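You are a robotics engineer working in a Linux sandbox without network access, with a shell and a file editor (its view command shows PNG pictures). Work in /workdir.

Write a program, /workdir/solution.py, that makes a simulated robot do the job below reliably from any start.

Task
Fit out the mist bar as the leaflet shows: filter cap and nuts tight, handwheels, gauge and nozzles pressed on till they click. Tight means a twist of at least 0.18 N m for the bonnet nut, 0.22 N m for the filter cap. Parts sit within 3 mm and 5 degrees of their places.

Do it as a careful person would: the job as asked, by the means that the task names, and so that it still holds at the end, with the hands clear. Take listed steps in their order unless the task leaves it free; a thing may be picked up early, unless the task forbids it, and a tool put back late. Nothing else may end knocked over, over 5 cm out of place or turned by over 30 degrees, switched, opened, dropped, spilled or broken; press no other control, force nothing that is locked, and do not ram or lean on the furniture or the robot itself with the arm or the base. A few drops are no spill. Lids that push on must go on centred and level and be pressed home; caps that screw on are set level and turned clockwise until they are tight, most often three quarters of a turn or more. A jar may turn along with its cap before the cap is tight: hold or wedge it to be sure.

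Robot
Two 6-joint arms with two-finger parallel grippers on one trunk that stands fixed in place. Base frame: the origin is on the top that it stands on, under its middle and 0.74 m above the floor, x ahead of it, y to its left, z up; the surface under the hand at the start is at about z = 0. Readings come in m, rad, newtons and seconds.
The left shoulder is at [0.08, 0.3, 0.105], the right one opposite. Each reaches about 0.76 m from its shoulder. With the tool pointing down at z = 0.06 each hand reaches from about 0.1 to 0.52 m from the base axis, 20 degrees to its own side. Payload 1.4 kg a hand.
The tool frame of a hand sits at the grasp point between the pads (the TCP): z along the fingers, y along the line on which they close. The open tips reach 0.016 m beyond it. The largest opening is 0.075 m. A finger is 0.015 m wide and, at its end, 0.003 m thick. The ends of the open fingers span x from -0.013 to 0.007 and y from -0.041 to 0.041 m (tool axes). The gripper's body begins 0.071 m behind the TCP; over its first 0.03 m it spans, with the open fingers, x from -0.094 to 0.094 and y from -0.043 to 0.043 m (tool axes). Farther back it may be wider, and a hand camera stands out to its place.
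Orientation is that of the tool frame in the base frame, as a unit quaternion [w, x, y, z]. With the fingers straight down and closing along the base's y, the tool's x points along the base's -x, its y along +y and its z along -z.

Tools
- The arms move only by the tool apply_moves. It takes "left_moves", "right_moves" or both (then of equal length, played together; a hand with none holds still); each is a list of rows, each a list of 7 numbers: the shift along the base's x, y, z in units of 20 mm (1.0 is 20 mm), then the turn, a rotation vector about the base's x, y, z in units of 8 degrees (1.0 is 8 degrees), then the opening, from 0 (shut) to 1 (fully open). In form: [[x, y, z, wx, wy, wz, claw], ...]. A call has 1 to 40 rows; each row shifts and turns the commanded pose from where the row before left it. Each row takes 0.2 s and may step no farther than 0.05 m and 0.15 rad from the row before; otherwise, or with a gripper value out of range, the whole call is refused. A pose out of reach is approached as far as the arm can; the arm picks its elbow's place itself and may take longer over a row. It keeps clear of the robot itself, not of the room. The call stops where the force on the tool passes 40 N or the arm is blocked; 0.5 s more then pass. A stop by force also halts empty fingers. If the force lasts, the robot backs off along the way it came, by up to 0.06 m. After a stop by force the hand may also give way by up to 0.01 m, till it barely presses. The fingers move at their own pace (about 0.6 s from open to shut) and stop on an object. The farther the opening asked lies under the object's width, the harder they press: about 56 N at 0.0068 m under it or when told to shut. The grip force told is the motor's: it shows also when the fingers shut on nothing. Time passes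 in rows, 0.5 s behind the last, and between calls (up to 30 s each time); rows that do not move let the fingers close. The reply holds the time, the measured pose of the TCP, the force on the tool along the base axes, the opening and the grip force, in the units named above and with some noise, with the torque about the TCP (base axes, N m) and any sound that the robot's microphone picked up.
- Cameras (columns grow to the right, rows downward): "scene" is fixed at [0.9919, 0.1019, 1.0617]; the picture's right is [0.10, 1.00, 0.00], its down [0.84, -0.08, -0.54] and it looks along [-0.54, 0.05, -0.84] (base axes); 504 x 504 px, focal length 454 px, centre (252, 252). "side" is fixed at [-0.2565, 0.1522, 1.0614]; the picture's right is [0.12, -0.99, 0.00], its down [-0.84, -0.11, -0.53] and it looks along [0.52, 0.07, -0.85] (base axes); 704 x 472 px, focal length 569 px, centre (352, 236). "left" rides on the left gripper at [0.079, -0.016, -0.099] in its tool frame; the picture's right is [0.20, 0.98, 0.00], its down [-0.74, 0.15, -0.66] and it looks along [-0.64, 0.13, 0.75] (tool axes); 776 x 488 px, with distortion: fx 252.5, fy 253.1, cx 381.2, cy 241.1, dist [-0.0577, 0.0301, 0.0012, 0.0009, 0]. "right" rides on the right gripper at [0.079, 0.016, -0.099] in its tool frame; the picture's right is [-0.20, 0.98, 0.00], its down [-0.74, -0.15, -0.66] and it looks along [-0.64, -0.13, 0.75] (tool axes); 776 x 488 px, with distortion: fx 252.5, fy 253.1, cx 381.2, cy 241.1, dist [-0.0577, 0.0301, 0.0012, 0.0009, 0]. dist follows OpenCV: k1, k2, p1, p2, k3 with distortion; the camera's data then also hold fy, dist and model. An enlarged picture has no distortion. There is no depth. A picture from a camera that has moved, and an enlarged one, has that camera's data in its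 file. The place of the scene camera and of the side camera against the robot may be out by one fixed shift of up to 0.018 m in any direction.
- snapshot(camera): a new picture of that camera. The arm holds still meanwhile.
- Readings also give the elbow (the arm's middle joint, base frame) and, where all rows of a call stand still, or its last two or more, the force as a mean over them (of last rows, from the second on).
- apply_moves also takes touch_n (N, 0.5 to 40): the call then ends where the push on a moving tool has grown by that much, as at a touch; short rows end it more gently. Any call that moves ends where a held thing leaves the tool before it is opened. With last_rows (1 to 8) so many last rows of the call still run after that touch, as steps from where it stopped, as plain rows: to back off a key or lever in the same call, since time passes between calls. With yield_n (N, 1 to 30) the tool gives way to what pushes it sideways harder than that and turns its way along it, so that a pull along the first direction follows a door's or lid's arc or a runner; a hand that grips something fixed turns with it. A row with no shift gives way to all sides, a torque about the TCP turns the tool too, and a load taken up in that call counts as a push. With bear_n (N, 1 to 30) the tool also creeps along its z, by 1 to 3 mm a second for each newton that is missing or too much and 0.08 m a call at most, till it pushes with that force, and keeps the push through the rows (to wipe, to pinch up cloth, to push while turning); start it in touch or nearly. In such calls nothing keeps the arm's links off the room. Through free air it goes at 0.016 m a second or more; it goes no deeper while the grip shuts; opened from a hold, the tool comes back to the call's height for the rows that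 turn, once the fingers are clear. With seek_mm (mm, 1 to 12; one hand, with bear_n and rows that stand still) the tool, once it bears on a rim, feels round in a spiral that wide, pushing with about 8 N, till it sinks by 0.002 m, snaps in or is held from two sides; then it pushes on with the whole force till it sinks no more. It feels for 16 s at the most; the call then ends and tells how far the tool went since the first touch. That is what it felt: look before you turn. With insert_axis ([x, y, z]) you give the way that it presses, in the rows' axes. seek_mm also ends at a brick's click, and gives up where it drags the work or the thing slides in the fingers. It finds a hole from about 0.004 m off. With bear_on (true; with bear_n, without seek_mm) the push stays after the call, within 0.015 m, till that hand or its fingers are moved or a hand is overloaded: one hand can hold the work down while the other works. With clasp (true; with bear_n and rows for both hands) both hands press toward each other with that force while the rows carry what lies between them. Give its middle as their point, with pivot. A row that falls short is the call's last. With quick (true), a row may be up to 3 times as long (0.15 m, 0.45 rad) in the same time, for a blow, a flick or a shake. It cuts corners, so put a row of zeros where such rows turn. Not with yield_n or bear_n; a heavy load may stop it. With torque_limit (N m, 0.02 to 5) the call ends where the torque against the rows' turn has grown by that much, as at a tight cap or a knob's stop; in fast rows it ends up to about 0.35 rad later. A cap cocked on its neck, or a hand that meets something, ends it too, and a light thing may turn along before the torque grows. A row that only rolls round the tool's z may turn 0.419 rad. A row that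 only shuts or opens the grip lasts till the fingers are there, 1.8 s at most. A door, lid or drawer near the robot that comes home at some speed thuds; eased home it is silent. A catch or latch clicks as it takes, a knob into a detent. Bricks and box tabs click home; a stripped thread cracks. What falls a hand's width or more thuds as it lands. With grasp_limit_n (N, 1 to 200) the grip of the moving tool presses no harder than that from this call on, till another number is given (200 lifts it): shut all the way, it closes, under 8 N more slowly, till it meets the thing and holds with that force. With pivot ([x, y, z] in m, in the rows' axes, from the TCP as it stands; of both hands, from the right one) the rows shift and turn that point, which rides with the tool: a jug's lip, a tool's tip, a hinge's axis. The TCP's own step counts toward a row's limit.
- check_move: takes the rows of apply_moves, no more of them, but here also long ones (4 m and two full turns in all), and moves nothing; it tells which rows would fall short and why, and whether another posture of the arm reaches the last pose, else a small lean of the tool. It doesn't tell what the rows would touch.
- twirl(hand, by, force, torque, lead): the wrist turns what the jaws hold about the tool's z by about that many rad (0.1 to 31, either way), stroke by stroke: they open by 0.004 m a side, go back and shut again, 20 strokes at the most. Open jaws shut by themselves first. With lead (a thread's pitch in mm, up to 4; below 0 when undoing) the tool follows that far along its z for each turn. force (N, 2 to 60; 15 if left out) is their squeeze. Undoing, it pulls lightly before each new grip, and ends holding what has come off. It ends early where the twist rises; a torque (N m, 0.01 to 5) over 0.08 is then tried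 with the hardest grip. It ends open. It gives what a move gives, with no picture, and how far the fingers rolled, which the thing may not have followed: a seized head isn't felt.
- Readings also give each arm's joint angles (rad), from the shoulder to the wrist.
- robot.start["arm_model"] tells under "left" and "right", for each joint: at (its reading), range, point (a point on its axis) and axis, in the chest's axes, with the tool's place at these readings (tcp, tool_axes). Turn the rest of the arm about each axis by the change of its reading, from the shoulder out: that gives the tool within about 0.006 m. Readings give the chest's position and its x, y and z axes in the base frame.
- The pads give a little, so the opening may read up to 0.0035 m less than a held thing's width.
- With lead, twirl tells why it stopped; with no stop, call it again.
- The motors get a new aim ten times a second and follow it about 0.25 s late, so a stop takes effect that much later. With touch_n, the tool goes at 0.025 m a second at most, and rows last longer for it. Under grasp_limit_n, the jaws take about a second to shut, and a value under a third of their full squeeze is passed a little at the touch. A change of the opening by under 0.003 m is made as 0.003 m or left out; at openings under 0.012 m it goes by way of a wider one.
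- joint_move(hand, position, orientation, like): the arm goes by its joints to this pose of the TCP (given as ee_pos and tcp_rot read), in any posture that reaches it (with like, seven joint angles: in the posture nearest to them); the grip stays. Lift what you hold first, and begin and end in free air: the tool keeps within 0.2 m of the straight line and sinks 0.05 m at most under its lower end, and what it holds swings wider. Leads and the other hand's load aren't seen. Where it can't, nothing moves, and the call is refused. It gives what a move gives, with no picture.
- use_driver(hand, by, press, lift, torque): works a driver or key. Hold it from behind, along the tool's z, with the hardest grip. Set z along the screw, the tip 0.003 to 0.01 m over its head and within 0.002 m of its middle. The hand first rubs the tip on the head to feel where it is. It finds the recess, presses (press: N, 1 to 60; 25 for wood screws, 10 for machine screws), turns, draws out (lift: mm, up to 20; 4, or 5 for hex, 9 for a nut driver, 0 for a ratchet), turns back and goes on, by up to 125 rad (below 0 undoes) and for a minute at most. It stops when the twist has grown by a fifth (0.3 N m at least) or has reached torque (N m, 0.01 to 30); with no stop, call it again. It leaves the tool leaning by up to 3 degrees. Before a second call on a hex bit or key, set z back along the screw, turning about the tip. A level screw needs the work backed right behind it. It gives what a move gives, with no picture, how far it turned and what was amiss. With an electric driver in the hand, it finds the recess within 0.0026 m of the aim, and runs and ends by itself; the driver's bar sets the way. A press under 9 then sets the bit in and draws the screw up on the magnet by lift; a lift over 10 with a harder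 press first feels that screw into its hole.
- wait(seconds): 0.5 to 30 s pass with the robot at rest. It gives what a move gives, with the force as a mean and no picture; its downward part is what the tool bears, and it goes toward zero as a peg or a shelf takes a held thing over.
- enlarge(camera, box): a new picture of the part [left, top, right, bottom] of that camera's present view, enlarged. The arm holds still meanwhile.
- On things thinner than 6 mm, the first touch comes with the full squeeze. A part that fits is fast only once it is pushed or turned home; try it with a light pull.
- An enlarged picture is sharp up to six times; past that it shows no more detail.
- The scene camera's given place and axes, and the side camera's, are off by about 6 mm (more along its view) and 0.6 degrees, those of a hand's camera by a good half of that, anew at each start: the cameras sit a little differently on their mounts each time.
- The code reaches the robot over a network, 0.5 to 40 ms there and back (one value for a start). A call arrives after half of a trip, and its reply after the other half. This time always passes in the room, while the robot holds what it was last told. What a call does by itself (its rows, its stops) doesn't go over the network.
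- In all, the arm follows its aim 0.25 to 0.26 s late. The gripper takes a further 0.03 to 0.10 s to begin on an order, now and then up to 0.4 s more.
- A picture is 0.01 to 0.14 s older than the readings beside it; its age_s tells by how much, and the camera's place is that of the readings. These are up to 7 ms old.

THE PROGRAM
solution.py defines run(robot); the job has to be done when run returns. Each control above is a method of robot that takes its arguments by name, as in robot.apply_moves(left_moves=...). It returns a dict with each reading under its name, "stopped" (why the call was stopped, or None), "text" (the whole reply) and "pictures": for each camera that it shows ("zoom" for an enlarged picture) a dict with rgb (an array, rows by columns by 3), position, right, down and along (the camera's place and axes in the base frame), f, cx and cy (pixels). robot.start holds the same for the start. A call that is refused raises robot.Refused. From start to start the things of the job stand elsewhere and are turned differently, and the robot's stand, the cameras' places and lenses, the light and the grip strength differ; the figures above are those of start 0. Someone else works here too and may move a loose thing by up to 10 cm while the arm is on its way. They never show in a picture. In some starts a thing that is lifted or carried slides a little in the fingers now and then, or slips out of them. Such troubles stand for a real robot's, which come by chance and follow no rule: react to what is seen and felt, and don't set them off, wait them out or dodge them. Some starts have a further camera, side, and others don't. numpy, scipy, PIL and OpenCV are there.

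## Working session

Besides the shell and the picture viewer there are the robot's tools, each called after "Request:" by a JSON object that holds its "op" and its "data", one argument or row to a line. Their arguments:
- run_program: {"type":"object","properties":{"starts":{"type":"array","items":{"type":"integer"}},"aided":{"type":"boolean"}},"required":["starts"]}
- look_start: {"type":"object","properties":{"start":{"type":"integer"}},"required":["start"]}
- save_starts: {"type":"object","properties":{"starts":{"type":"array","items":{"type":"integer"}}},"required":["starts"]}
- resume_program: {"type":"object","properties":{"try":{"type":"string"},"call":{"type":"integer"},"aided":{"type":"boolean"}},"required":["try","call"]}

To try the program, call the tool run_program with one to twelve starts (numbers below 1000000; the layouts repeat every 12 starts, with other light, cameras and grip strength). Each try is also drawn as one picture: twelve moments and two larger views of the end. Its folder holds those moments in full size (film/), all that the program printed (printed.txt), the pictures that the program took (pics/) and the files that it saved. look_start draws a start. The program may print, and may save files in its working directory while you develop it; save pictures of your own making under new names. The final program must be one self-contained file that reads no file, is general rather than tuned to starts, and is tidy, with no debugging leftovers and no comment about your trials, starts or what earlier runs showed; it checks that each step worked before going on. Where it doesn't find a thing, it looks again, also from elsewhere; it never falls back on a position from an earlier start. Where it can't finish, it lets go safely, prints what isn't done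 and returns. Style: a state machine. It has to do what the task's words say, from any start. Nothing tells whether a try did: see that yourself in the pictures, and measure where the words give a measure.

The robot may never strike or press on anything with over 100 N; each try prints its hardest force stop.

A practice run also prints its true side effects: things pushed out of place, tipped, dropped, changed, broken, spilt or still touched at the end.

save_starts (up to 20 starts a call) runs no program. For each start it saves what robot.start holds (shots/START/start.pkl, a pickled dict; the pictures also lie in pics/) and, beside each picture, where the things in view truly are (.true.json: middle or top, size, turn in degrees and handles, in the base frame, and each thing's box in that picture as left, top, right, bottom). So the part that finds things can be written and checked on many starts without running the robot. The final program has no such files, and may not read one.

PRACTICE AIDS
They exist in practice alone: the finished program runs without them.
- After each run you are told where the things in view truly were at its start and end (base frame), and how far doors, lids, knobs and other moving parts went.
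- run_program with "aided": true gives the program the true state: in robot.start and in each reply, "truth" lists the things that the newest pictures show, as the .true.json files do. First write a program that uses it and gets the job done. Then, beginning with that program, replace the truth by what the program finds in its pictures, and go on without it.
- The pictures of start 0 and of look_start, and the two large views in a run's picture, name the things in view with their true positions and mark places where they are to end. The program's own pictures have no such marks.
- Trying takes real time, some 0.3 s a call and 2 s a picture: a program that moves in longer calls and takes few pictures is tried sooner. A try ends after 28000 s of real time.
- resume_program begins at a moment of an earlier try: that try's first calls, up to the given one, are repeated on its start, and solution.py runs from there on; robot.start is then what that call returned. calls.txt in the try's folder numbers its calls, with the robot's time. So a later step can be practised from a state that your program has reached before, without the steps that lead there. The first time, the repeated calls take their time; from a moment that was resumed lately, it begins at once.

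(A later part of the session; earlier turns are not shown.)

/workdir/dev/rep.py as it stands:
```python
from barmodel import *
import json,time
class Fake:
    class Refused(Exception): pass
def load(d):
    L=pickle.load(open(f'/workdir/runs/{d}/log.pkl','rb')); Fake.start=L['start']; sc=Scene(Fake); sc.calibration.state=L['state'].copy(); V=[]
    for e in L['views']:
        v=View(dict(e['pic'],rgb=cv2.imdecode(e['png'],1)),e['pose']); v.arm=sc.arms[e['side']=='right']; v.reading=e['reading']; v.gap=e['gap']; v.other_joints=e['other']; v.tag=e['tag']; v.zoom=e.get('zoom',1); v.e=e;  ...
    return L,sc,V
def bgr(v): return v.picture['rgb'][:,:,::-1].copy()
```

```bash
cd /workdir; cat src/i_plan.py src/j_grasp.py src/k_survey.py
```

```text
# ---------------------------------------------------------------- routes

PARKED = np.array([0, -0.72, 1.85, 1.44, 0, 0])


class Room:
    """What one arm has to keep clear of."""

    def __init__(self, scene, arm, leave_out=()):
        self.scene, self.arm, self.side = scene, arm, arm.side
        other = scene.other(arm)
        links = link_poses(other.side, other.joints)
        robot = [Body(STAND, np.eye(4)), Body(ARM_FOOT, frame(None, shoulder(other.side) * [1, 1, 0])),
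                 Body(PALM + WRIST + fingers(OPEN), links[-1])] + [Body(solids, links[i]) for i, solids in LIMBS]
        self.robot = [obstacle for body in robot for obstacle in obstacles_of(body, 3 * MM)]
        self.foot = obstacles_of(Body(ARM_FOOT, frame(None, shoulder(arm.side) * [1, 1, 0])), 3 * MM)
        bar = scene.bar
        self.things = obstacles_of(Body(BAR, bar)) + obstacles_of(Body(HOSE + WALL, bar), 3 * MM)
        for thing in scene.fitted:
            self.things += [] if thing in leave_out else obstacles_of(Body(thing.solids, bar @ thing.pose))
        for thing in scene.loose:
            self.things += [] if thing in leave_out else obstacles_of(thing, 0.6 * thing.blur + 2 * MM * (thing.kind is LEAFLET))
        if not scene.all_of(LEAFLET):
            self.things += obstacles_of(Body(LEAFLET.solids, bar @ at_mm(40, 150)), 0.04) + obstacles_of(Body(LEAFLET.solids, bar @ at_mm(40, 220)), 0.06)

    def from_robot(self, joints, tool_balls):
        """The clearance between the hand and the rest of the robot."""
        links = link_poses(self.side, joints)
        hand = placed(links[-1], tool_balls)
        local = (hand[..., :3] - links[1][..., None, :3, 3]) @ links[1][..., :3, :3]
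        local[..., 2] -= np.clip(local[..., 2], 0, 0.26)
        own = (np.linalg.norm(local, axis=-1) - hand[..., 3] - 0.05).min(-1)
        return np.minimum(own, np.minimum(clearance(hand, self.foot, 0.05), clearance(arm_balls(self.side, joints, tool_balls), self.robot, 0.05)))

    def clear(self, joints, tool_balls):
        """The clearance of each set of joint angles from things, and its height over the table."""
        balls = arm_balls(self.side, joints, tool_balls)
        return (np.minimum(clearance(balls, self.things), self.from_robot(joints, tool_balls)),
                height_over_table(balls[..., :len(tool_balls), :]) - self.scene.floor)

    def tool_balls(self):
        arm = self.arm
        balls = hand_balls(self.side, max(arm.gap, arm.opening))
        return np.r_[balls, placed(arm.held.in_tool, part_balls(arm.held.kind))] if arm.held else balls

    def route(self, start, goal):
        """Joint angles to pass on a free way between two sets of them, or None."""
        balls, chance = self.tool_balls(), np.random.default_rng(0)
        ends = np.array([start, goal])
        spare, places = np.minimum(*self.clear(ends, balls)), tool_pose(self.side, ends)[:, :3, 3]

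        def free(a, b):
            joints = np.linspace(a, b, 2 + int(np.abs(b - a) @ [40, 40, 35, 20, 15, 10]))
            away = np.linalg.norm(tool_pose(self.side, joints)[:, None, :3, 3] - places, axis=-1)
            needed = np.minimum((spare - 1.5 * MM + 0.15 * away).min(1), 0.022)
            return (np.minimum(joints - LOWEST, HIGHEST - joints) > -0.03).all() and (np.minimum(*self.clear(joints, balls)) > needed).all()

        if free(start, goal):
            return [goal]
        exits = [[], []]
        for attempt in range(70):
            for end, found, others in zip(ends, exits, exits[::-1]):
                via = end - [0, 0.12 * (attempt + 1), 0, 0, 0, 0] if attempt < 4 else (
                    end + (PARKED * [0, 1, 1, 1, 1, 1] + end * [1, 0, 0, 0, 0, 0] - end) * chance.uniform(0, 0.9)
                    + chance.normal(size=6) * [0.2, 0.15, 0.3, 0.2, 0.2, 0.3] - [0, 0.1, 0.15, 0, 0, 0])
                via = np.clip(via, LOWEST + 0.03, HIGHEST - 0.03)
                if free(end, via):
                    found.append(via)
                    for across in [ends[int(found is exits[0])]] + others[-3:]:
                        if free(via, across):
                            path = [via, across] if found is exits[0] else [across, via]
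                            return [q for q in path if q is not start and norm(q - start) > 1e-9 and norm(q - goal) > 1e-9] + [goal]
        return None

    def travel(self, goal, before=(), after=(), **options):
        """Takes the arm to joint angles by a free way, between other legs. Tells whether it got there."""
        arm = self.arm
        start = np.atleast_2d(before[-1][0])[-1] if before else arm.joints
        vias = self.route(start, goal)
        if vias is None:
            return False
        legs = [*before, *((via, FAST) for via in vias), *after]
        corners = np.array([arm.joints] + [np.atleast_2d(path)[-1] for path, _ in legs])
        dense = np.concatenate([np.linspace(a, b, 9)[1:] for a, b in zip(corners, corners[1:])])
        if self.from_robot(dense, self.tool_balls()).min() < 0.04 and not arm.reaches(dense):
            return False
        return arm.follow(*legs, **options)

    def outlooks(self, chance, count=400):
        """Postures, high and clear of everything, from which the hand may look at the table."""
        joints = chance.uniform([-1.7, -0.6, 0.6, 0.6, -0.7, -1.9], [1.7, 1.0, 2.3, 1.45, 0.7, 1.9], (count, 6))
        joints = joints[tool_pose(self.side, joints)[:, 2, 2] < -0.45]
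        beside, height = self.clear(joints, self.tool_balls())
        return joints[(beside > 0.028) & (height > 0.025) & (height + self.scene.floor > 0.1)]

    def camera_view(self, joints):
        return View(self.arm.lens, tool_pose(self.side, joints) @ self.arm.camera_in_tool())


# ---------------------------------------------------------------- grasps

PAD = np.array([(6.5, 15.5), (-6.5, 15.5), (-29.6, -12.6), (6.5, -12.6)]) * MM
CORNER = np.array([6.5, 0, 15.5]) * MM
SPINS = np.arange(36) * 10 * DEG
RISE = 0.035
RING_WALL, RING_MIDDLE, RING_OPENING = 4.6 * MM, 25.4 * MM, 8 * MM


class Grasps:
    """The ways to hold a kind: its pose in the tool, the width and height at which it is pinched, the tool's
    tilt against its axis, and a cost."""

    def __init__(self, kind):
        found = self.by_wall() if kind is RING else self.by_side(kind)
        self.in_tool, self.width, self.height, self.tilt, self.cost = map(np.array, zip(*found))

    @staticmethod
    def by_wall():
        """The ring keeps round when its wall is pinched between the corners of the pads."""
        for tilt, side in itertools.product(np.arange(30, 64, 3) * DEG, (1, -1)):
            rot = rot_y(math.pi + tilt)
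            centre = CORNER + [0, side * RING_MIDDLE, 0] - rot @ [0.012 * (tilt - 45 * DEG), 0, 0.5 * MM]
            yield frame(rot, centre), RING_WALL, 3 * MM, tilt, (tilt / DEG - 45) ** 2 / 100

    @staticmethod
    def by_side(kind):
        """Grasps across a round stretch; they cost more as the touch gets shorter."""
        own, edges = obstacles_of(Body(kind.solids, np.eye(4))), np.roll(PAD, -1, 0) - PAD
        for radius, low, high in kind.holds:
            wider = [drum for drum in own if drum.half[0] > radius + 1.5 * MM]
            heights = np.linspace(low + 2 * MM, high, 3 + int((high - low) / 0.012))
            for tilt, height, depth in itertools.product(np.arange(-180, 180, 7.5) * DEG, heights, (0.008, 0.011)):
                in_tool = frame(rot_y(math.pi + tilt), (0, 0, depth)) @ frame(None, (0, 0, -height))
                lines = carry(in_tool, [[(x, 0, z) for z in np.arange(low + 0.25 * MM, high, 0.5 * MM)] for x in (-2 * MM, 0, 2 * MM)])
                inward = (lines[..., None, 2] - PAD[:, 1]) * edges[:, 0] - (lines[..., None, 0] - PAD[:, 0]) * edges[:, 1]
                touch = (inward > 0).all(-1).sum(1).min() * 0.5 * MM
                hand = placed(inverse(in_tool), hand_balls("left", 2 * radius))
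                if touch >= min(7 * MM, 0.7 * (high - low)) and clearance(hand, wider) > 2 * MM < clearance(hand[2 * len(FINGER_BALLS):], own):
                    yield in_tool, 2 * radius, height, tilt, 3 * (1 - min(touch / min(0.018, high - low), 1)) + 0.4 * (depth > 0.01)

    def only(self, in_tool):
        """The one grasp that the hand has on a part."""
        twin = copy.copy(self)
        twin.in_tool, twin.height, twin.tilt = in_tool[None], np.zeros(1), np.zeros(1)
        return twin

    def tools(self, skew):
        """The tool's pose against the part for each grasp and spin. With a skew the fingers come at a slant, and
        turn the part into line as they close."""
        pinch = frames(np.eye(3), self.height[:, None] * UP)
        slanted = pinch @ frame(rot_x(skew)) @ np.linalg.inv(self.in_tool @ pinch)
        return frames(turns(2, SPINS), np.zeros(3)) @ slanted[:, None]


grasps_of = functools.cache(Grasps)


def shortfall(value, least, enough):
    """A cost of 0 for a value that is enough, rising to 1 at the least, and endless below that."""
    return np.where(value < least, np.inf, (np.maximum(enough - value, 0) / (enough - least)) ** 2)


def levelled(pose):
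    """The same pose of a turned part, spun so that its y is level."""
    across = np.cross(UP, pose[:3, 2]) if abs(pose[2, 2]) < 0.95 else np.cross(pose[:3, 2], [1, 0, 0])
    return frame(np.c_[np.cross(unit(across), pose[:3, 2]), unit(across), pose[:3, 2]], pose[:3, 3])


def tool_costs(room, tools, opening, rise, wanted=True, touching=False):
    """What it costs to bring the hand straight down to each of some poses: endless where it can't be done.
    Where the fingertips are meant to touch, only the rest of the hand has to be clear."""
    costs, hand = np.full(tools.shape[:-2], np.inf), hand_balls(room.side, opening)
    index = np.nonzero((tools[..., 2, 2] < -0.1) & wanted)
    (low, inside), (high, above) = (solve_joints(room.side, frame(None, UP * by) @ tools[index]) for by in (0, rise))
    cost = 3 * shortfall(np.minimum(inside, above + 0.01), 0.03, 0.15)
    live = np.flatnonzero(np.isfinite(cost))
    tips = hand[:, 2] > -0.008
    heights = tools[index][live, 2, :3] @ hand[:, :3].T + tools[index][live, 2, 3:] - hand[:, 3]
    cost[live] += 1.5 * shortfall(heights[:, tips].min(1) + touching, 0, 3 * MM) + 2 * shortfall(heights[:, ~tips].min(1), 2.5 * MM, 8 * MM)
    for joints in (low, high):
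        live = np.flatnonzero(np.isfinite(cost))
        if len(live) and not touching:
            cost[live] += 4 * shortfall(clearance(placed(tool_pose(room.side, joints[live]), hand[tips]), room.things, 6 * MM), 0.5 * MM, 6 * MM)
        live = np.flatnonzero(np.isfinite(cost))
        if len(live):
            cost[live] += 4 * shortfall(clearance(arm_balls(room.side, joints[live], hand[~tips]), room.things, 0.012), 2.5 * MM, 0.012)
    live = np.flatnonzero(np.isfinite(cost))
    if len(live):
        cost[live] += 4 * shortfall(room.from_robot(low[live], hand[::3]), 0, 0.03)
    costs[index] = cost
    return costs


class Station:
    """A pose of a part at which an arm takes it or lets it go, and the cost of each grasp and spin there."""

    def __init__(self, room, kind, pose, spare, rise=RISE, wanted=None, skew=0.0):
        self.arm, self.grasps, self.pose, self.skew = room.arm, grasps_of(kind), levelled(pose), skew
        if room.arm.held:
            self.grasps = self.grasps.only(room.arm.held.in_tool)
        self.opening, self.rise = RING_OPENING if kind is RING else min(2 * kind.radius + spare, OPEN), rise
        self.tools = self.pose @ self.grasps.tools(skew)
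        self.costs = tool_costs(room, self.tools, self.opening, rise, True if wanted is None else wanted[:, None], kind is RING)
        self.costs += 6 * self.tools[..., 2, 1] ** 2

    @property
    def best(self):
        return self.costs.min(1)

    def tool(self, grasp):
        return self.tools[grasp, np.argmin(self.costs[grasp])]

    def allows(self, scene, thing, tool):
        """Tells whether the hand still has room to come down to a pose by a thing."""
        return np.isfinite(tool_costs(Room(scene, self.arm, [thing]), tool[None], self.opening, self.rise, touching=thing.kind is RING)[0])


def seat_station(room, seat, wanted=None):
    """The station at a seat. There the tool should stand steeply, and for a thread have room to turn clockwise."""
    lowest = seat.entry + 2 * MM if seat.kind is RING else seat.home
    pose = shifted(room.scene.bar @ seat.pose, (lowest - seat.home) * UP)
    station = Station(room, seat.kind, pose, 0.012 if seat.fixing == "screw" else 0.008, seat.over - lowest + 0.012, wanted)
    station.costs += 2.5 * station.grasps.tilt[:, None] ** 2
    if seat.fixing == "screw":
        ahead = np.cumprod([np.roll(station.costs < 9, step, 1) for step in range(13)], 0)
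        station.stroke = (ahead.sum(0) - 1) * SPINS[1]
        station.costs = station.costs + 5 * shortfall(station.stroke, 25 * DEG, 120 * DEG)
    return station


class Move:
    """A part, and the grasp with which one arm takes it from one station to another (a seat, or a place on the table)."""

    def __init__(self, thing, pick, put, seat=None):
        self.thing, self.arm, self.pick, self.put, self.seat = thing, pick.arm, pick, put, seat
        costs = pick.best + put.best + pick.grasps.cost
        for arm, tool in thing.failures:
            costs += 3 * (arm is self.arm) * np.exp(-np.linalg.norm(pick.tools[np.arange(len(costs)), pick.costs.argmin(1), :3, :3] - tool[:3, :3], axis=(1, 2)) ** 2 / 0.3)
        self.grasp = np.argmin(costs)
        self.cost = costs[self.grasp] + 3 * (thing.sightings == 0)


def pick_station(scene, arm, thing):
    """The station at which a part lies. The fingers open less widely where they are short of room, and come at a
    slant where the arm can't reach otherwise."""
    room, kind = Room(scene, arm, [thing]), thing.kind
    options = [Station(room, kind, thing.pose, 0.013)]
    if (options[0].best < 1).mean() < 0.2 and kind is not RING:
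        options.append(Station(room, kind, thing.pose, 0.006))
        options[-1].costs += 2
    if min(option.best.min() for option in options) > 7 and kind is not RING and 0.45 < norm(thing.middle - shoulder(arm.side)) < 0.82:
        for skew, sign in itertools.product((12, 24, 36, 48, 60) if kind.height > 3 * kind.radius else (12,), (DEG, -DEG)):
            options.append(Station(Room(scene, arm), kind, thing.pose, 0.016 + skew * 0.7 * MM, skew=skew * sign))
            options[-1].costs += 3 + skew / 12
    return min(options, key=lambda station: -np.exp(-station.best / 2).sum())


def free_places(scene, thing, rests, chance, count):
    """Poses in which a part could be laid on a clear, well seen bit of the table, the handiest first."""
    cells = carry(scene.bar, CELLS[scene.unseen < 0.3]) * [1, 1, 0]
    room = Room(scene, scene.arms[0], [thing])
    space = clearance(np.c_[cells + [0, 0, 0.015], np.zeros(len(cells))][:, None], room.things + room.robot + room.foot, 0.1) - thing.kind.reach
    out = np.array([np.linalg.norm(cells[:, :2] - shoulder(side)[:2], axis=1) for side in SIDES])
    handy = (space > 0.02) & (np.abs(out - 0.39).min(0) < 0.13) & (out.min(0) > 0.2) & (cells[:, 0] > 0.12)
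    costs = 3 * shortfall(space, 0, 0.06) + 3 * np.linalg.norm(cells - thing.middle, axis=1) + chance.uniform(0, 1.5, len(cells))
    for index in itertools.islice(itertools.cycle(np.flatnonzero(handy)[np.argsort(costs[handy])][:count]), count):
        rest = rests[chance.integers(len(rests))]
        yield frame(rot_z(chance.uniform(-math.pi, math.pi)), cells[index]) @ frame(None, -carry(rest, thing.kind.middle) * [1, 1, 0]) @ rest, costs[index] / 2


def handy_rests(thing):
    """The ways in which a part is laid down on its way: upright, as it usually rests or, to turn it over, on its side."""
    rests = thing.kind.rests
    return [rest for rest in rests if rest[2, 2] > 0.9 or rest is rests[0] or rest[2, 2] > -0.5 > thing.pose[2, 2]]


def plan_move(scene, seat, chance):
    """The best move that brings a part to a seat, or to a place from which that can be done."""
    puts = [seat_station(Room(scene, arm), seat) for arm in scene.arms]
    puts = [put for put in puts if np.isfinite(put.best).any()]
    picks = [(thing, pick_station(scene, arm, thing)) for thing in scene.all_of(seat.kind) for arm in scene.arms]
    picks = sorted(((thing, pick) for thing, pick in picks if np.isfinite(pick.best).any()), key=lambda pair: pair[1].best.min())
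    moves = [Move(thing, pick, put, seat) for thing, pick in picks for put in puts if put.arm is pick.arm and not pick.skew]
    for thing, pick in picks[:2]:
        for pose, cost in free_places(scene, thing, handy_rests(thing), chance, 40):
            if min((move.cost for move in moves), default=np.inf) < 11:
                break
            move = Move(thing, pick, Station(Room(scene, pick.arm, [thing]), thing.kind, pose, 0.01, wanted=np.isfinite(pick.best)))
            if np.isfinite(move.cost):
                laid = Thing(thing.kind, pose, 1)
                onward = [Move(laid, Station(Room(scene, put.arm, [thing]), thing.kind, pose, 0.013, wanted=np.isfinite(put.best)), put)
                          for put in puts]
                righting = thing.pose[2, 2] < -0.5 < pose[2, 2]
                move.cost += cost + 3 + min([later.cost for later in onward] + [30 if righting else np.inf])
                moves.append(move)
    best = min(moves, key=lambda move: move.cost, default=None)
    return best if best and np.isfinite(best.cost) else None


# ---------------------------------------------------------------- looking round

MARKS = np.array([(x, y, 40) for x, y in VALVES_AT + [FILTER_AT, GAUGE_AT] + [at for at, _ in NOZZLES_AT]]) * MM


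class Survey:
    """Looks round: finds the bar, calibrates the arms on it and finds the loose things."""

    def __init__(self, scene):
        self.scene, self.chance = scene, np.random.default_rng(1)

    def find_bar(self):
        scene = self.scene
        for swing in (0, 0.5, -0.5, 1.0, -1.0):
            for arm in scene.arms:
                arm.follow((PARKED + [swing, 0, 0, 0, 0, 0], FAST), rest=3)
            if scene.spot_bar([scene.look(arm) for arm in scene.arms]):
                return True
        return False

    def bar_outlooks(self, room, count, near):
        """Postures that show the bar, from near or from wherever, and differ from one another as much as can be."""
        marks, joints = carry(self.scene.bar, MARKS), room.outlooks(self.chance, 2500)
        views = [room.camera_view(q) for q in joints]
        worth = np.array([(past_fingers(view, marks) * sight_of(view, marks) ** (1 if near else 0.15)).sum() for view in views])
        joints = joints[np.argsort(-worth)[:max(count, min((8 if near else 60) * count, (worth > 0.6 * worth.max()).sum()))]]
        chosen = [joints[0]]
        while len(chosen) < min(count, len(joints)):
            apart = np.linalg.norm((joints[:, None] - chosen) * [1, 1, 1, 1.5, 1.5, 0.7], axis=-1).min(1)
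            chosen.append(joints[np.argmax(apart)])
        ordered = [chosen.pop(0)]
        while chosen:
            ordered.append(chosen.pop(np.argmin([norm(q - ordered[-1]) for q in chosen])))
        return ordered

    def look_at_bar(self, arm):
        """A picture of the bar, enlarged if that is far."""
        return self.scene.look(arm, carry(self.scene.bar, MARKS), 0.06)

    def calibrate(self):
        """Learns each arm's errors from its fingers and from views of the bar."""
        scene, finger_views, bar_views = self.scene, [], []
        arms = sorted(scene.arms, key=lambda arm: norm(shoulder(arm.side) - scene.bar[:3, 3]))
        for arm in arms:
            for joints in self.bar_outlooks(Room(scene, arm), 7, arm is arms[0]):
                if Room(scene, arm).travel(joints, rest=4):
                    bar_views.append(self.look_at_bar(arm))
                    if sum(view.arm is arm for view in finger_views) < 3:
                        finger_views.append(scene.look(arm, carry(arm.pose, [(0, -0.04, 0.01), (0, 0.04, 0.01), (0, 0, -0.04)])))
                        scene.see_fingers(finger_views[-1])
                    scene.see_bar(bar_views[-1])
            Room(scene, arm).travel(PARKED)
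        scene.calibration.loosen()
        for view in finger_views:
            scene.see_fingers(view)
        sound = [view.arm for view in bar_views if scene.see_bar(view)]
        note('bar views', [arm.side[0] for arm in sound], 'of', len(bar_views))  #D
        for groups in ((FIXTURES,), (FIXTURES, PARTS)):
            for view in bar_views:
                scene.see_bar(view)
                scene.notice(view, groups)
        return sound.count(arms[0]) >= 3

    def complete(self):
        """Tells whether all things are known, with those that are fitted."""
        scene = self.scene
        known = [thing.kind for thing in scene.loose if thing.sightings] + [thing.kind for thing in scene.fitted]
        return all(known.count(kind) >= kind.count for kind in FIXTURES + PARTS)

    def wanted(self):
        """The places of the table, and how much each is still worth a look."""
        cells = carry(self.scene.bar, CELLS)
        out = np.min([np.linalg.norm(cells - shoulder(side), axis=1) for side in SIDES], 0)
        return cells, self.scene.unseen * (out < 0.86)

    def glance(self, arm):
        """Takes in what a hand sees from where it is: the whole picture, then enlarged what that shows poorly."""
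        scene = self.scene
        first = wide = scene.look(arm)
        marks = carry(scene.bar, MARKS)
        if past_fingers(wide, marks).mean() > 0.5 and norm(marks.mean(0) - wide.pose[:3, 3]) > 0.45:
            first = self.look_at_bar(arm)
        scene.see_bar(first)
        wide.pose, wide.waver = first.pose, first.waver
        scene.notice(wide)
        cells, _ = self.wanted()
        pixels = wide.project(cells)[0] / [wide.width, wide.height]
        for _ in range(3):
            worth = self.wanted()[1] * wide.open_cells * (sight_of(wide, cells, 2.6) - sight_of(wide, cells))
            index = np.flatnonzero(worth > 0.02)
            gains = (np.abs(pixels[index, None] - pixels[index]).max(-1) < 0.16) @ worth[index]
            if not len(index) or gains.max() < 10:
                break
            view = scene.look(arm, cells[index[np.argmax(gains)]], closest=2.6)
            view.pose, view.waver = first.pose, first.waver
            scene.notice(view)

    def look_further(self, places=None):
        """Looks at some places, or else at what hasn't been seen well. Tells whether there was a way to do so."""
        scene, options = self.scene, []
        cells, worth = self.wanted() if places is None else (places, np.ones(len(places)))
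        for arm in scene.arms:
            room = Room(scene, arm)
            for joints in room.outlooks(self.chance) if not arm.held else ():
                view = room.camera_view(joints)
                options.append(((past_fingers(view, cells) * sight_of(view, cells)) @ worth / (4 + np.abs(joints - arm.joints).max()), arm, joints))
        for _, arm, joints in sorted(options, key=lambda option: -option[0])[:12]:
            if Room(scene, arm).travel(joints, rest=3):
                self.glance(arm)
                for place in () if places is None else places:
                    view = scene.look(arm, place, 0.1)
                    scene.see_bar(view)
                    scene.notice(view)
                return True
        return False
```

```bash
cd /workdir; cat dev/drive.py dev/lib.py dev/ed.py dev/ckpt.py; grep -n "^def \|^class \|    def " src/a_geom.py src/b_solids.py src/d_view.py src/e_kin.py | cut -c1-170
```

```text
"""Practice driver: checkpoints and logs around the state machine."""
import lib,ckpt,time,traceback,os,glob
from lib import *
from spy import Spy,keep_view
def drive(robot,resume=None,stop=None,setup=None,views=False):
    R=Spy(robot); DBG.spy=R; DBG.log=open('log.txt','w'); t0=time.time(); store=[]
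    if resume:
        job,name,R.n=ckpt.load(resume,R)
        for a in job.scene.arms:
            if a.side+'_ee_pos' in robot.start: a.take(robot.start)
    else: job,name=Job(R),'look_round'
    if views:
        look=lib.Scene.look
        def look2(s,arm,points=None,*a,**k):
            v=look(s,arm,points,*a,**k); keep_view(v,'full' if points is None else 'zoom',store,s); store[-1]['n']=R.n; return v
        lib.Scene.look=look2
    if setup: name=setup(job) or name
    state=getattr(job,name)
    try:
        while state:
            name=state.__name__; ckpt.save((job,name,R.n),f'c{R.n:04d}_{name}.pkl'); note('>',name)
            if stop and stop(job,name): break
            state=state()
    except Exception:
        note(traceback.format_exc()); print(traceback.format_exc()[-600:])
    finally:
        note('real',round(time.time()-t0),'robot',round(R.spent),'cpu',round(time.process_time()))
        pickle.dump(dict(views=store,log=R.log,start=robot.start,state=job.scene.calibration.state),open('log.pkl','wb'))
import glob,sys,pickle,os
os.environ['OMP_NUM_THREADS']=os.environ['OPENBLAS_NUM_THREADS']='1'
sys.path[:0]=['/workdir/dev','/workdir']
class DBG: log=None; spy=None; shots=[]; n=0
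def note(*a):
    if DBG.log:
        f=lambda x: np.array2string(np.round(x,1),separator=' ',max_line_width=200).replace('  ',' ').replace('  ',' ').replace('[ ','[') if isinstance(x,np.ndarray) else f'{x:.3g}' if isinstance(x,float) else str(x)
        DBG.log.write(f'{DBG.spy.n} t{DBG.spy.t:.0f} '+' '.join(map(f,a))+'\n'); DBG.log.flush()
def shot(view,tag,bodies=(),others=()):
    if DBG.log:
        im=view.picture['rgb'][:,:,::-1].copy()
        for b in bodies:
            for p in Outline(view,b,list(others),7.0).pixels: cv2.circle(im,tuple(int(v) for v in p*8),9,(255,0,255),-1,cv2.LINE_AA,3)
        cv2.putText(im,f'{DBG.spy.n} {tag}',(5,22),0,.8,(0,0,255),2); cv2.imwrite(f's{DBG.spy.n:04d}_{tag}.jpg',im)
for _f in sorted(glob.glob('/workdir/src/*.py')): exec(compile(open(_f).read(),_f,'exec'))
cv2.setNumThreads(1)
np.set_printoptions(precision=4,suppress=True,linewidth=170)
def truth_of(job):
    """true place of the listed thing of the moved kind that is nearest to the seat: in the bar frame against the seat's xy"""
    T=DBG.spy and getattr(DBG.spy,'truth',None); m=job.move
    if not T or not m.seat: return ''
    if isinstance(T,dict): T=T.get('things',[])
    key=m.thing.kind.name.split()[-1]; c=[t for t in T if key in t['name'] and 'centre' in t]
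    if not c: return ''
    at=(job.scene.bar@m.seat.pose)[:3,3]; g=lambda t: np.array(t['centre'])
    t=min(c,key=lambda t:norm(g(t)[:2]-at[:2]))
    if norm(g(t)[:2]-at[:2])>.03: return ''
    return 'TRUE %s z%s yaw %s tilt %s'%(np.round(((g(t)-at)@job.scene.bar[:3,:3])[:2]*1e3),np.round(np.array(t.get('foot_top_z',[0]))*1e3),t.get('yaw'),t.get('tilt'))
import glob
def sub(key,old,new,count=1):
    path=glob.glob(f'/workdir/src/{key}*.py')[0] if len(key)<3 else key
    s=open(path).read(); assert old in s,(path,old[:70]); open(path,'w').write(s.replace(old,new,count))
def redo(key,start,end,new):
    """replaces from the text start up to (not including) the text end"""
    path=glob.glob(f'/workdir/src/{key}*.py')[0]; s=open(path).read(); i=s.index(start); j=s.index(end,i+len(start)) if end else len(s); open(path,'w').write(s[:i]+new+s[j:])
"""Pickles job state, keeping the identity of module constants."""
import pickle,lib,numpy as np
def table():
    t={}
    for k in lib.FIXTURES+lib.PARTS: t['k'+k.name]=k; t['s'+k.name]=k.solids
    for i,st in enumerate(lib.STEPS):
        for j,s in enumerate(st): t[f'seat{i}{j}']=s
    return t
def save(obj,path):
    ids={id(v):k for k,v in table().items()}
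    class P(pickle.Pickler):
        def persistent_id(s,o):
            if id(o) in ids: return ids[id(o)]
            if type(o).__name__=='Spy' or getattr(o,'__name__','')=='Fake': return 'robot'
            if isinstance(o,lib.View) or (callable(o) and type(o).__name__=='function' and '<locals>' in o.__qualname__): return 'none'
            if isinstance(o,np.ndarray) and o.dtype==np.uint8 and o.ndim==3: return 'img%d,%d'%o.shape[:2]
            if isinstance(o,lib.Grasps) and len(o.in_tool)>1: return 'g'+[k.name for k in lib.PARTS if lib.grasps_of(k) is o][0]
    P(open(path,'wb')).dump(obj)
def load(path,robot=None):
    t=table()
    class U(pickle.Unpickler):
        def persistent_load(s,k):
            if k=='robot': return robot
            if k=='none': return None
            if k.startswith('img'): return np.zeros((*map(int,k[3:].split(',')),3),np.uint8)
            if k[0]=='g': return lib.grasps_of(t['k'+k[1:]])
            return t[k]
    return U(open(path,'rb')).load()
src/a_geom.py:19:def rot_x(a):
src/a_geom.py:24:def rot_y(a):
src/a_geom.py:29:def rot_z(a):
src/a_geom.py:34:def rot_vec(v):
src/a_geom.py:38:def frame(rot=None, at=(0, 0, 0)):
src/a_geom.py:46:def inverse(pose):
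src/a_geom.py:50:def carry(pose, points):
src/a_geom.py:54:def shifted(pose, by):
src/a_geom.py:58:def step_between(a, b):
src/a_geom.py:63:def stepped(pose, step):
src/a_geom.py:67:def norm(v):
src/a_geom.py:71:def unit(v):
src/a_geom.py:75:def angle_between(a, b):
src/a_geom.py:79:def turn_onto(a, b):
src/a_geom.py:87:def wrap(a):
src/b_solids.py:25:class Lathe:
src/b_solids.py:29:    def __init__(self, outline, pose=None):
src/b_solids.py:45:    def moved(self, pose):
src/b_solids.py:50:    def hit(self, eye, rays):
src/b_solids.py:67:    def contours(self, eye):
src/b_solids.py:84:    def skin(self, spacing):
src/b_solids.py:96:class Hull:
src/b_solids.py:99:    def __init__(self, corners, paint, pose=None):
src/b_solids.py:110:    def hit(self, eye, rays):
src/b_solids.py:117:    def contours(self, eye):
src/b_solids.py:122:    def skin(self, spacing):
src/b_solids.py:131:class Body:
src/b_solids.py:134:    def __init__(self, solids, pose):
src/b_solids.py:138:class Skin:
src/b_solids.py:141:    def __init__(self, solids, spacing):
src/b_solids.py:150:def block(x, y, z, paint):
src/b_solids.py:154:def rod(radius, start, end, paint):
src/b_solids.py:161:def at_mm(x, y, z=0.0):
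src/d_view.py:5:class View:
src/d_view.py:8:    def __init__(self, picture, pose):
src/d_view.py:15:    def rgb(self):
src/d_view.py:18:    def project(self, points):
src/d_view.py:22:    def rays(self, pixels):
src/d_view.py:26:    def on_level(self, pixels, height):
src/d_view.py:30:    def shows(self, pixels, rim=3):
src/d_view.py:33:    def read(self, pixels, image=None):
src/d_view.py:38:    def cast(self, pixels, bodies):
src/d_view.py:56:def hues_of(rgb):
src/d_view.py:69:class Backdrop:
src/d_view.py:74:    def __init__(self, view, bodies):
src/d_view.py:80:    def add(self, body, kind):
src/d_view.py:90:    def rate(self, skin, poses):
src/d_view.py:107:    def area(self, skin, pose):
src/d_view.py:111:    def slide(self, skin, pose, reach, turn=0.0, about=(0, 0, 0)):
src/d_view.py:120:    def spots(self, hue, least):
src/d_view.py:138:class Outline:
src/d_view.py:141:    def __init__(self, view, body, others, spacing=5.0):
src/d_view.py:160:    def response(self, before, after):
src/d_view.py:169:    def best_shift(self, view, reach):
src/d_view.py:180:    def search(self, view, reach):
src/d_view.py:196:def contours_of(body, eye):
src/d_view.py:206:class Fit:
src/d_view.py:212:    def __init__(self, view, body, others, doubt, reach, guess=None):
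src/d_view.py:236:    def solve(self, view, moving, start, firmness, outline, offset, weight, spread):
src/d_view.py:252:def doubt_of(shift, turn):
src/d_view.py:256:def doubt_about(axes, body, shift, turn):
src/e_kin.py:14:def turns(axis, angles):
src/e_kin.py:26:def frames(rots, ats):
src/e_kin.py:32:def shoulder(side):
src/e_kin.py:36:def link_poses(side, joints):
src/e_kin.py:44:def tool_pose(side, joints):
src/e_kin.py:48:def jacobian(side, joints):
src/e_kin.py:54:def gravity(side, joints):
src/e_kin.py:63:def solve_joints(side, poses):
```

```bash
cd /workdir; ls runs/034_start6 | grep -v "^s0\|^c0\|^s1\|^c1" | head; ls -la --time-style=full-iso runs/034_start6/log.txt; head -c 1500 runs/034_start6/log.txt; echo; grep -n "STATE\|^--" runs/034_start6/log.txt | head -5; tail -5 runs/034_start6/log.txt | cut -c1-200; du -sh runs
```

```text
calls.txt
film
film.png
log.pkl
log.txt
pics
printed.txt
solution.py
-rw-r--r-- 1 agent agent 58279 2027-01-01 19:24:51.284301105 +0000 runs/034_start6/log.txt
0 t0 > look_round
44 t95 cut short: stopped in row 35 (left hand): the arm was blocked (forearm on something outside); the commanded pose is now the measured one []
47 t104 bar views ['r', 'r', 'r', 'r', 'r', 'r', 'r', 'l', 'l', 'l', 'l', 'l'] of 13
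79 t188 known 11 [('sealing ring', 2)]
79 t188 > choose
79 t188 MOVE filter screen [514.3 -145.2 29.5] right tilt 15 h 62 skew 0 cost 2 seat [-135. 0. 40.]
79 t188 > approach
82 t199 > aim
83 t199 again filter screen 0 0.822 0.963 [0.4 -1.9 -4.2]
83 t199 seen [0.9 -1.8 -4.2] blur 1.11 arm off [-1.2 2.1 5. -0.4 -9.4 -2.1]
83 t199 > reach
84 t204 down [-1. 0.3 -3.6 -4.7 6.1 -3.7]
84 t204 > grasp
85 t206 gap 30 width 30.6 force 22.9 [0. -0.1 0. -0.5 -0.2 1.7]
87 t209 held 1 0.79 175 [1.1 1.6 0.5 -25.4 2.2 6.9]
87 t209 sight  
87 t209 > bring
89 t213 bar 0.87 604 slip [0.8 0.2 -0.6]
89 t213 > align
90 t213 held 1 0.89 195 [0.4 -0. -0.3 1.1 3.8 -0.3]
90 t213 seat 0.91 46 [0.1 -0.6 0.3]
90 t213 sight [2.5 -4.7 51.6 -17.6 10.1] TRUE [ 4. -7.] z[ 93. 156.] yaw -179.0 tilt 1
92 t215 held 1 0.91 202 [-0. -0.1 0. 1. 0.5 -0.3]
92 t215 seat 0.78 43 [0. -0.7 0.1]
92 t215 sight [-0.3 -0.1 47.3 -12. -1.7] TRUE [ 1. -3.] z[ 89. 152.] yaw -179.0 tilt 1
92 t215 > enter
92 t215 nudged [-0.3 -0.1 47.3 -12. -1.7]
93 t217 dipped [-0.6 -0.2 41.7 -22.2 8.4] depth 2.33
93 t217 > push_home
94 t221 F 0 [-0.6 -0.3 35.3 4. -6.1] [-2.6 -3.5 -5.3] 
95 t223 F 0 [-0.5 -0.5 27.3 1.7 -3.3] [-2. -2.9 -4.2] 
96 t226 F 0 [-0.6 -0.7 16.8 1.1 -0. ] [-0.8 -1.5 -1.7] 
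97 t
    if isinstance(o,lib.Grasps): return 'g'+[k.name for k in lib.PARTS if lib.grasps_of(k) is o][0]
                                            ~~~~~~~~~~~~~~~~~~~~~~~~~~~~~~~~~~~~~~~~~~~~~~~~~~~~^^^
IndexError: list index out of range

1001 t2364 real 2129 robot 2063 cpu 70
4.1G	runs
```

```bash
cd /workdir; awk '$1>=205' runs/034_start1/log.txt | grep -v "> " | cut -c1-150 | head -40; echo ------; awk '$1>=930' runs/034_start6/log.txt | grep -v "> \|held 1 0.[789]\| F [0-9]" | cut -c1-150 | head -70
```

```text
209 t407 again cartridge 0 0.767 0.673 [-0.7 -1.8 -0.4]
209 t407 seen [0.1 -1.5 -0.4] blur 1.05 arm off [0.7 1.4 -1. 8.3 -10.9 1.6]
210 t411 down [-0.3 -0.5 0.6 -1.5 3.9 -6.3]
211 t412 gap 10.5 width 11.8 force 52.4 [0. 0. 0. 0. 0. -0.]
213 t414 held 1 0.77 126 [1.1 -0. -1.8 -2.2 -20.6 -0.2]
213 t414 sight  
215 t421 bar 0.86 505 slip [-0.8 -3.3 -1. ]
216 t421 held 1 0.81 122 [0. -0.1 -0.4 1.2 -5. -0. ]
216 t421 seat 0.88 37 [0.2 -0.2 -0.3]
216 t421 sight [-5.2 -1.3 30.8 16. 5.6] TRUE [-6. -8.] z[ 72. 131.] yaw 76.0 tilt 1
218 t423 held 1 0.82 134 [0. 0. -0.1 -0.8 -1. -0.1]
218 t423 seat 0.82 38 [-0.8 -0.9 1.6]
218 t423 sight [1.3 2.4 27.9 -8.7 -0.9] TRUE [-1. -5.] z[ 71. 129.] yaw 76.0 tilt 1
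219 t425 nudged [0.6 1. 28.1 -6.7 4.2]
220 t427 dipped [0.1 0.1 20.5 5.3 29.8] depth 2.5
221 t430 F 0 [-0.8 0.7 15.8 -6.6 -10.3] [-0.8 -1.1 -4.5] 
222 t431 F 4 [-0.9 1.2 14.9 -3.9 -8.9] [2.1 -2.3 -4. ] 
223 t433 F 8 [-1.1 1.6 8.7 1.7 -1.4] [0.9 -1.6 -5.4] 
224 t435 F 8 [-1. 1.8 4.9 1.5 -3.5] [-1.7 -0.2 -7.8] 
225 t437 F 8 [-0.9 2.1 0.8 0.8 -4.9] [-0.5 -1.2 -7.3] 
226 t438 F 8 [-0.9 2. -1.7 0.7 -5.6] [-1. -0.5 -8.6] 
227 t439 F 8 [-0.9 2. -1.9 0.5 -5.8] [-3.5 0.4 -11.2] 
228 t441 F 12 [-1.2 2.3 -2. 1.5 -8. ] [-2.3 0.2 -15. ] 
232 t447 seat 0.87 25 [-0.5 0.8 0.9]
232 t447 fitted 0 0.858 59.8 [0.6 -0.4 -3. 0.2 -8.2 -0. ]
232 t447 FITTED cartridge felt True seen True [0.4 0.6 -3. ] [0. -0.5] TRUE [-1. -7.] z[41. 99.] yaw 75.0 tilt 0
232 t447 MOVE cartridge [469.8 114.1 26.7] left tilt -7.5 h 44 skew 0 cost 0.0429 seat [140. 0. 41.]
234 t451 again cartridge 0 0 0.439 [0. 0. 0.]
234 t451 again cartridge 0.012 0.864 0.807 [-2.1 -2.8 -2.1]
234 t451 seen [-1.8 -3.1 -2.1] blur 1.03 arm off [2.1 5. 2.2 -5. -8.1 2.2]
236 t453 again cartridge 0 0.917 0.776 [0.6 0.5 -0.6]
236 t453 seen [-1. -2.5 -2.7] blur 1.03 arm off [0.2 0.8 -1. 2.8 -4.1 -0.9]
237 t456 down [0. 0. -0.2 -0.3 -1.5 -0.9]
238 t457 gap 10.5 width 11.8 force 51.6 [0. -0. 0. -0. -0.1 0. ]
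240 t460 held 1 0.82 115 [-0.5 0.1 -0.9 -4.4 1.9 -0.6]
240 t460 sight  
242 t463 bar 0.87 332 slip [-0.7 -2.5 -0.3]
243 t463 held 1 0.77 103 [0.1 -0.1 -0.4 0.3 -0.8 0.1]
243 t463 seat 0.68 37 [0.2 -0.1 -0.3]
243 t463 sight [-3.7 2.2 32.2 16.7 -7.4] TRUE [-5. -6.] z[ 74. 132.] yaw 125.0 tilt 1
------
933 t2254 MOVE blue nozzle [153.6 -595.9 8.1] right tilt -60 h 65.3 skew 0 cost 5.66 seat [210. 66. 34.]
935 t2259 again blue nozzle 0 0.635 0.72 [-1. 3.2 0.2]
935 t2259 seen [-0.8 3.3 0.4] blur 1.27 arm off [1. -1.9 -0.7 -0.5 -2.7 -0.4]
936 t2262 down [-0.4 -0.3 1.8 -3.9 1. -2.8]
937 t2264 down [-0.5 -0. 1. -0.9 1.9 -2.8]
938 t2265 gap 18.3 width 20 force 46.1 [-0. 0. -0. 0. 0. 0.]
940 t2268 held 1 0.46 56 [-0.9 -0.8 -1.6 5.1 -9.6 8. ]
940 t2268 sight  
942 t2274 bar 0.82 215 slip [-1.4 -0.6 -0.5]
943 t2274 held 1 0.57 73 [1.8 0.3 -1.7 -2.9 -8.6 -5.9]
943 t2274 seat 0.64 46 [0.2 -0.3 0.3]
943 t2274 sight [0. 1.4 24.2 -0.3 2.9] 
945 t2276 held 1 0.6 77 [0.7 0.4 -1.6 -2.3 -2.6 -3.7]
945 t2276 seat 0.53 33 [-0.6 0. 0. ]
945 t2276 sight [2.3 0.2 19.9 -15.5 0.8] 
947 t2279 nudged [1.2 1.4 22.2 -3.5 -5. ]
948 t2281 dipped [-0.3 0.4 11.4 23.6 19.6] depth 2.6
961 t2303 seat 0.65 58 [-1.3 -0.1 -0.6]
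961 t2303 fitted 0 0.814 102 [-0.1 0.1 -0. 23.2 5. -0. ]
961 t2303 FITTED blue nozzle felt True seen True [-0.1 -0.1 -0. ] [1.3 0.3] 
961 t2303 MOVE orange nozzle [573.7 -508.1 9. ] right tilt 60 h 61.7 skew 0 cost 5.03 seat [70. 66. 34.]
963 t2308 again orange nozzle 0 0.619 0.876 [0.1 -1.1 -0.8]
963 t2308 seen [0.4 -1.5 -0.9] blur 0.984 arm off [0.9 0.2 3.6 -11.5 -1.2 -6.3]
964 t2311 down [-0.6 -0.3 -2.8 -0.6 7.9 2.2]
965 t2313 gap 18.7 width 20 force 47.2 [-0. 0. 0. -0. 0. 0.]
967 t2316 held 1 0.67 87 [0.1 0.4 2.3 -1.8 -16.7 3.9]
967 t2316 sight  
969 t2324 bar 0.81 110 slip [-1. -0.6 -0.9]
970 t2324 seat 0.66 8 [-0.3 0.1 0.1]
970 t2324 sight [0.5 5.2 24.6 -10.6 -74.7] TRUE [2. 1.] z[ 59. 139.] yaw -179.0 tilt 1
972 t2327 held 1 0.66 34 [-0.5 -0.2 0.6 1.5 -13.2 -2.1]
972 t2327 seat 0.51 8 [-0.4 0.3 0.2]
972 t2327 sight [0.6 0.3 18.4 -17.6 -13.5] TRUE [ 2. -2.] z[ 52. 133.] yaw -180.0 tilt 5
976 t2332 nudged [-0.5 0.6 18.8 -14.5 -14.5]
977 t2334 dipped [-0.8 2.7 14.4 -16.5 -5.4] depth -0.37
978 t2336 dipped [-1. 4.4 14.1 -16.4 -8.4] depth -0.117
979 t2336 held 1 0.59 34 [0.2 -0.5 -0.9 3.8 18.1 -5.6]
979 t2336 seat 0.84 9 [-0.5 0. 0. ]
979 t2336 sight [-0.5 3.5 14.5 -23.3 9.7] TRUE [1. 1.] z[ 48. 130.] yaw -180.0 tilt 8
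981 t2338 seat 0.35 6 [0.1 -0. -0.1]
981 t2338 sight [-0.3 3.9 18.2 -21.8 6.6] TRUE [1. 1.] z[ 52. 134.] yaw -180.0 tilt 8
983 t2341 held 1 0.69 34 [0.1 0.1 -0.1 -1.3 0.5 2. ]
983 t2341 seat 0.76 14 [-0.2 0. 0.1]
983 t2341 sight [-0.5 1.4 19.8 -9.7 -1.3] TRUE [ 1. -1.] z[ 53. 135.] yaw 180.0 tilt 7
983 t2341 nudged [-0.5 1.4 19.8 -9.7 -1.3]
984 t2343 dipped [-0.5 2.5 14.4 -12.7 11.7] depth -0.412
985 t2345 dipped [-0.5 4.6 14.3 -13.1 7.8] depth -0.288
986 t2345 held 1 0.5 26 [0.1 -0.3 -1.1 1.9 30.7 -2.7]
986 t2345 seat 0.8 9 [-0.3 0.1 0.1]
986 t2345 sight [-0.2 3.6 14.8 -16. 38.5] TRUE [1. 1.] z[ 48. 131.] yaw 180.0 tilt 11
988 t2347 held 1 0.66 32 [-0.6 -0.1 0.8 0.8 -4.6 -1.3]
988 t2347 seat 0.53 12 [-0.3 0. 0.1]
988 t2347 sight [-0.2 5.4 18.5 -15.4 22.5] TRUE [1. 1.] z[ 52. 134.] yaw 180.0 tilt 10
990 t2350 held 1 0.64 32 [-0.3 -0. 0.4 -0.3 0.2 0.6]
990 t2350 seat 0 0 [0. -0. 0.]
990 t2350 sight [0.5 0.3 18.3 -4.6 0.7] TRUE [ 2. -6.] z[ 52. 134.] yaw 180.0 tilt 9
993 t2354 nudged [-0.2 2.6 20.4 -2.4 -10.1]
994 t2356 dipped [-0. 4.2 15.4 -5.5 -0.6] depth -1.39
995 t2358 dipped [0.1 6.6 14.8 -6.3 -3.6] depth -0.804
996 t2358 held 1 0.63 33 [5.3 0.5 -10.4 -3.4 175.8 5.1]
996 t2358 seat 0 0 [0. -0. 0.]
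996 t2358 sight [-0.6 -5. 15.7 3.2 171.2] TRUE [ 2. -1.] z[ 48. 131.] yaw -180.0 tilt 13
998 t2360 held 1 0.62 31 [-0. 0. -0.3 -0.4 11.4 1.2]
998 t2360 seat 0.92 7 [-0.2 -0.1 -0.2]
998 t2360 sight [-0.8 -4.7 19.3 6.6 172.5] TRUE [ 2. -1.] z[ 52. 135.] yaw -180.0 tilt 12
999 t2362 slid: cost 2.5
1001 t2364 bar 0.68 86 slip [-0.9 -0.1 -0.8]
1001 t2364 Traceback (most recent call last):
  File "/workdir/dev/drive.py", line 21, in drive
    name=state.__name__; ckpt.save((job,name,R.n),f'c{R.n:04d}_{name}.pkl'); note('>',name)
```

```bash
cd /workdir; cat src/e_kin.py | sed -n 1,14p; sed -n 60,80p src/e_kin.py; cat dev/t24.py; sed -n 1,40p dev/t23.py; cat dev/topview.py | head -30
```

```text
# ---------------------------------------------------------------- the arm's build

SIDES = {"left": 1.0, "right": -1.0}
LINKS = np.array([[0.06, 0.3, 0.105], [0.02, 0, 0], [0, 0, 0.264], [-0.06, 0, 0.245], [0, 0, 0.0741], [0, 0, 0]])
AXES = (2, 1, 1, 1, 0, 2)
TCP = np.array([0.044, 0, 0.1661])
MASSES = (None, (1.47, (0, 0, 0.13)), (0.98, (-0.05, 0, 0.12)), (0.47, (0, 0, 0.05)), (0.4, (0, 0, 0)), (0.8, (0.009, 0, 0.066)))
LOWEST = np.array([-2.55, -1.5, 0.42, -1.49, -1.49, -2.0])
HIGHEST = np.array([2.55, 2.0, 3.0, 1.49, 1.49, 2.0])


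def turns(axis, angles):
    return torques


def solve_joints(side, poses):
    """The joint angles for tool poses, and how far inside the joints' ranges they are (below 0: out of reach)."""
    rot = poses[..., :3, :3]
    wrist = poses[..., :3, 3] - rot @ TCP - shoulder(side)
    swing = np.arctan2(wrist[..., 1], wrist[..., 0])
    rest = turns(2, -swing) @ rot
    pitch = np.arctan2(rest[..., 0, 2], rest[..., 2, 2]) % (2 * math.pi)
    out = np.hypot(wrist[..., 0], wrist[..., 1]) - LINKS[1, 0] - LINKS[4, 2] * np.sin(pitch)
    up = wrist[..., 2] - LINKS[4, 2] * np.cos(pitch)
    upper, fore = LINKS[2, 2], norm(LINKS[3])
    cosine = (out * out + up * up - upper ** 2 - fore ** 2) / (2 * upper * fore)
    bend = np.arccos(np.clip(cosine, -1, 1))
    lift = np.arctan2(out, up) - np.arctan2(fore * np.sin(bend), upper + fore * np.cos(bend))
    elbow = bend + math.atan2(-LINKS[3, 0], LINKS[3, 2])
    joints = np.stack([swing, lift, elbow, pitch - lift - elbow, np.arcsin(np.clip(-rest[..., 1, 2], -1, 1)),
                       np.arctan2(rest[..., 1, 0], rest[..., 1, 1])], -1)
    return joints, np.minimum(joints - LOWEST, HIGHEST - joints).min(-1) - np.maximum(np.abs(cosine) - 1, 0)
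from t23 import *
for s in map(int,sys.argv[1:]):
    sc=scene_of(s); t0=time.time(); line=[]; ch=np.random.default_rng(0)
    for step in STEPS:
        for seat in step:
            txt=seat.kind.name[-5:]
            for k in range(3):
                m=plan_move(sc,seat,ch)
                if m is None: txt+=' X'; break
                if m.seat is None or m.cost>6: txt+=f' {m.arm.side[0]}{m.pick.grasps.tilt[m.grasp]/DEG:.0f}:{m.cost:.0f}'
                if m.seat: sc.loose.remove(m.thing); break
                m.thing.pose=m.put.pose
            sc.fitted.append(Thing(seat.kind,seat.pose))
            if len(txt)>5: line.append(txt)
    print(s,round(time.time()-t0),' | '.join(line))
"""Direct pick->seat feasibility on the saved scenes."""
import os; os.environ['OMP_NUM_THREADS']=os.environ['OPENBLAS_NUM_THREADS']='1'
from rep import *
import ckpt
def scene_of(s):
    sc=ckpt.load(f'/workdir/dev/scene{s}.pkl',Fake); sc.floor=0
    for a in sc.arms: a.read=PARKED.copy()
    for k in FIXTURES+PARTS:
        for t in sorted(sc.all_of(k),key=lambda t:-t.sightings)[k.count:]: sc.loose.remove(t)
    return sc
if __name__=='__main__':
  t0=time.time(); print({k.name:len(grasps_of(k).cost) for k in PARTS},round(time.time()-t0,1))
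  for s in map(int,sys.argv[1:]):
    sc=scene_of(s); t0=time.time(); line=[]
    for step in STEPS:
        for seat in step:
            opts=[]
            for arm in sc.arms:
                S=seat_station(Room(sc,arm),seat)
                for t in sc.all_of(seat.kind):
                    if np.isfinite(S.best).any():
                        P=Station(Room(sc,arm,[t]),t.kind,t.pose,.012,wanted=np.isfinite(S.best)); c=P.best+S.best+P.grasps.cost; g=np.argmin(c); opts.append((c[g],arm.side[0],P.grasps.tilt[g]/DEG,t,P.best[g],S.best[g]))
            if not opts: line.append(seat.kind.name[-6:]+' none'); continue
            c,a,tilt,t,pc,scost=min(opts,key=lambda o:o[0]); line.append(f'{seat.kind.name[-5:]} {a} {tilt:.0f} {pc:.0f}+{scost:.0f}' if np.isfinite(c) else f'{seat.kind.name[-5:]} X{np.round(t.middle[:2],2)}')
            sc.loose.remove(t); sc.fitted.append(Thing(seat.kind,seat.pose))
    print(s,round(time.time()-t0),' | '.join(line))
from rep import *
def top(sc,centre,half=.42,px=420,hands=()):
    im=np.full((px,px,3),235,np.uint8); k=px/2/half
    P=lambda p:(int(px/2-(p[1]-centre[1])*k),int(px/2-(p[0]-centre[0])*k))
    R=Room(sc,sc.arms[0])
    for o in sorted(R.things+R.foot+R.robot[:5],key=lambda o:o.pose[2,3]+o.extent[2]):
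        h=o.half[[0,-2,-1]]
        pts=np.array(list(itertools.product(*zip(-h,h)))) if len(o.half)==3 else np.array([(h[0]*math.cos(a),h[0]*math.sin(a),z) for a in np.arange(12)*math.pi/6 for z in(-h[2],h[2])])
        z=min(o.pose[2,3]+o.extent[2],.12)/.12
        cv2.fillConvexPoly(im,cv2.convexHull(np.array([P(p) for p in carry(o.pose,pts)])),(int(200-160*z),int(200-120*z),int(200-40*z)))
    for t in sc.loose:
        if t.kind in PARTS: cv2.putText(im,t.kind.name.split()[-1][:3],P(t.middle),0,.35,(0,90,0))
    for side in SIDES:
        for r in (.465,.68): cv2.circle(im,P(shoulder(side)),int(r*k),(255,150,150),1)
        cv2.circle(im,P(shoulder(side)),4,(255,0,0),-1)
    for balls in hands:
        for b in balls: cv2.circle(im,P(b),max(1,int(b[3]*k)),(0,0,0),1)
    return im
```

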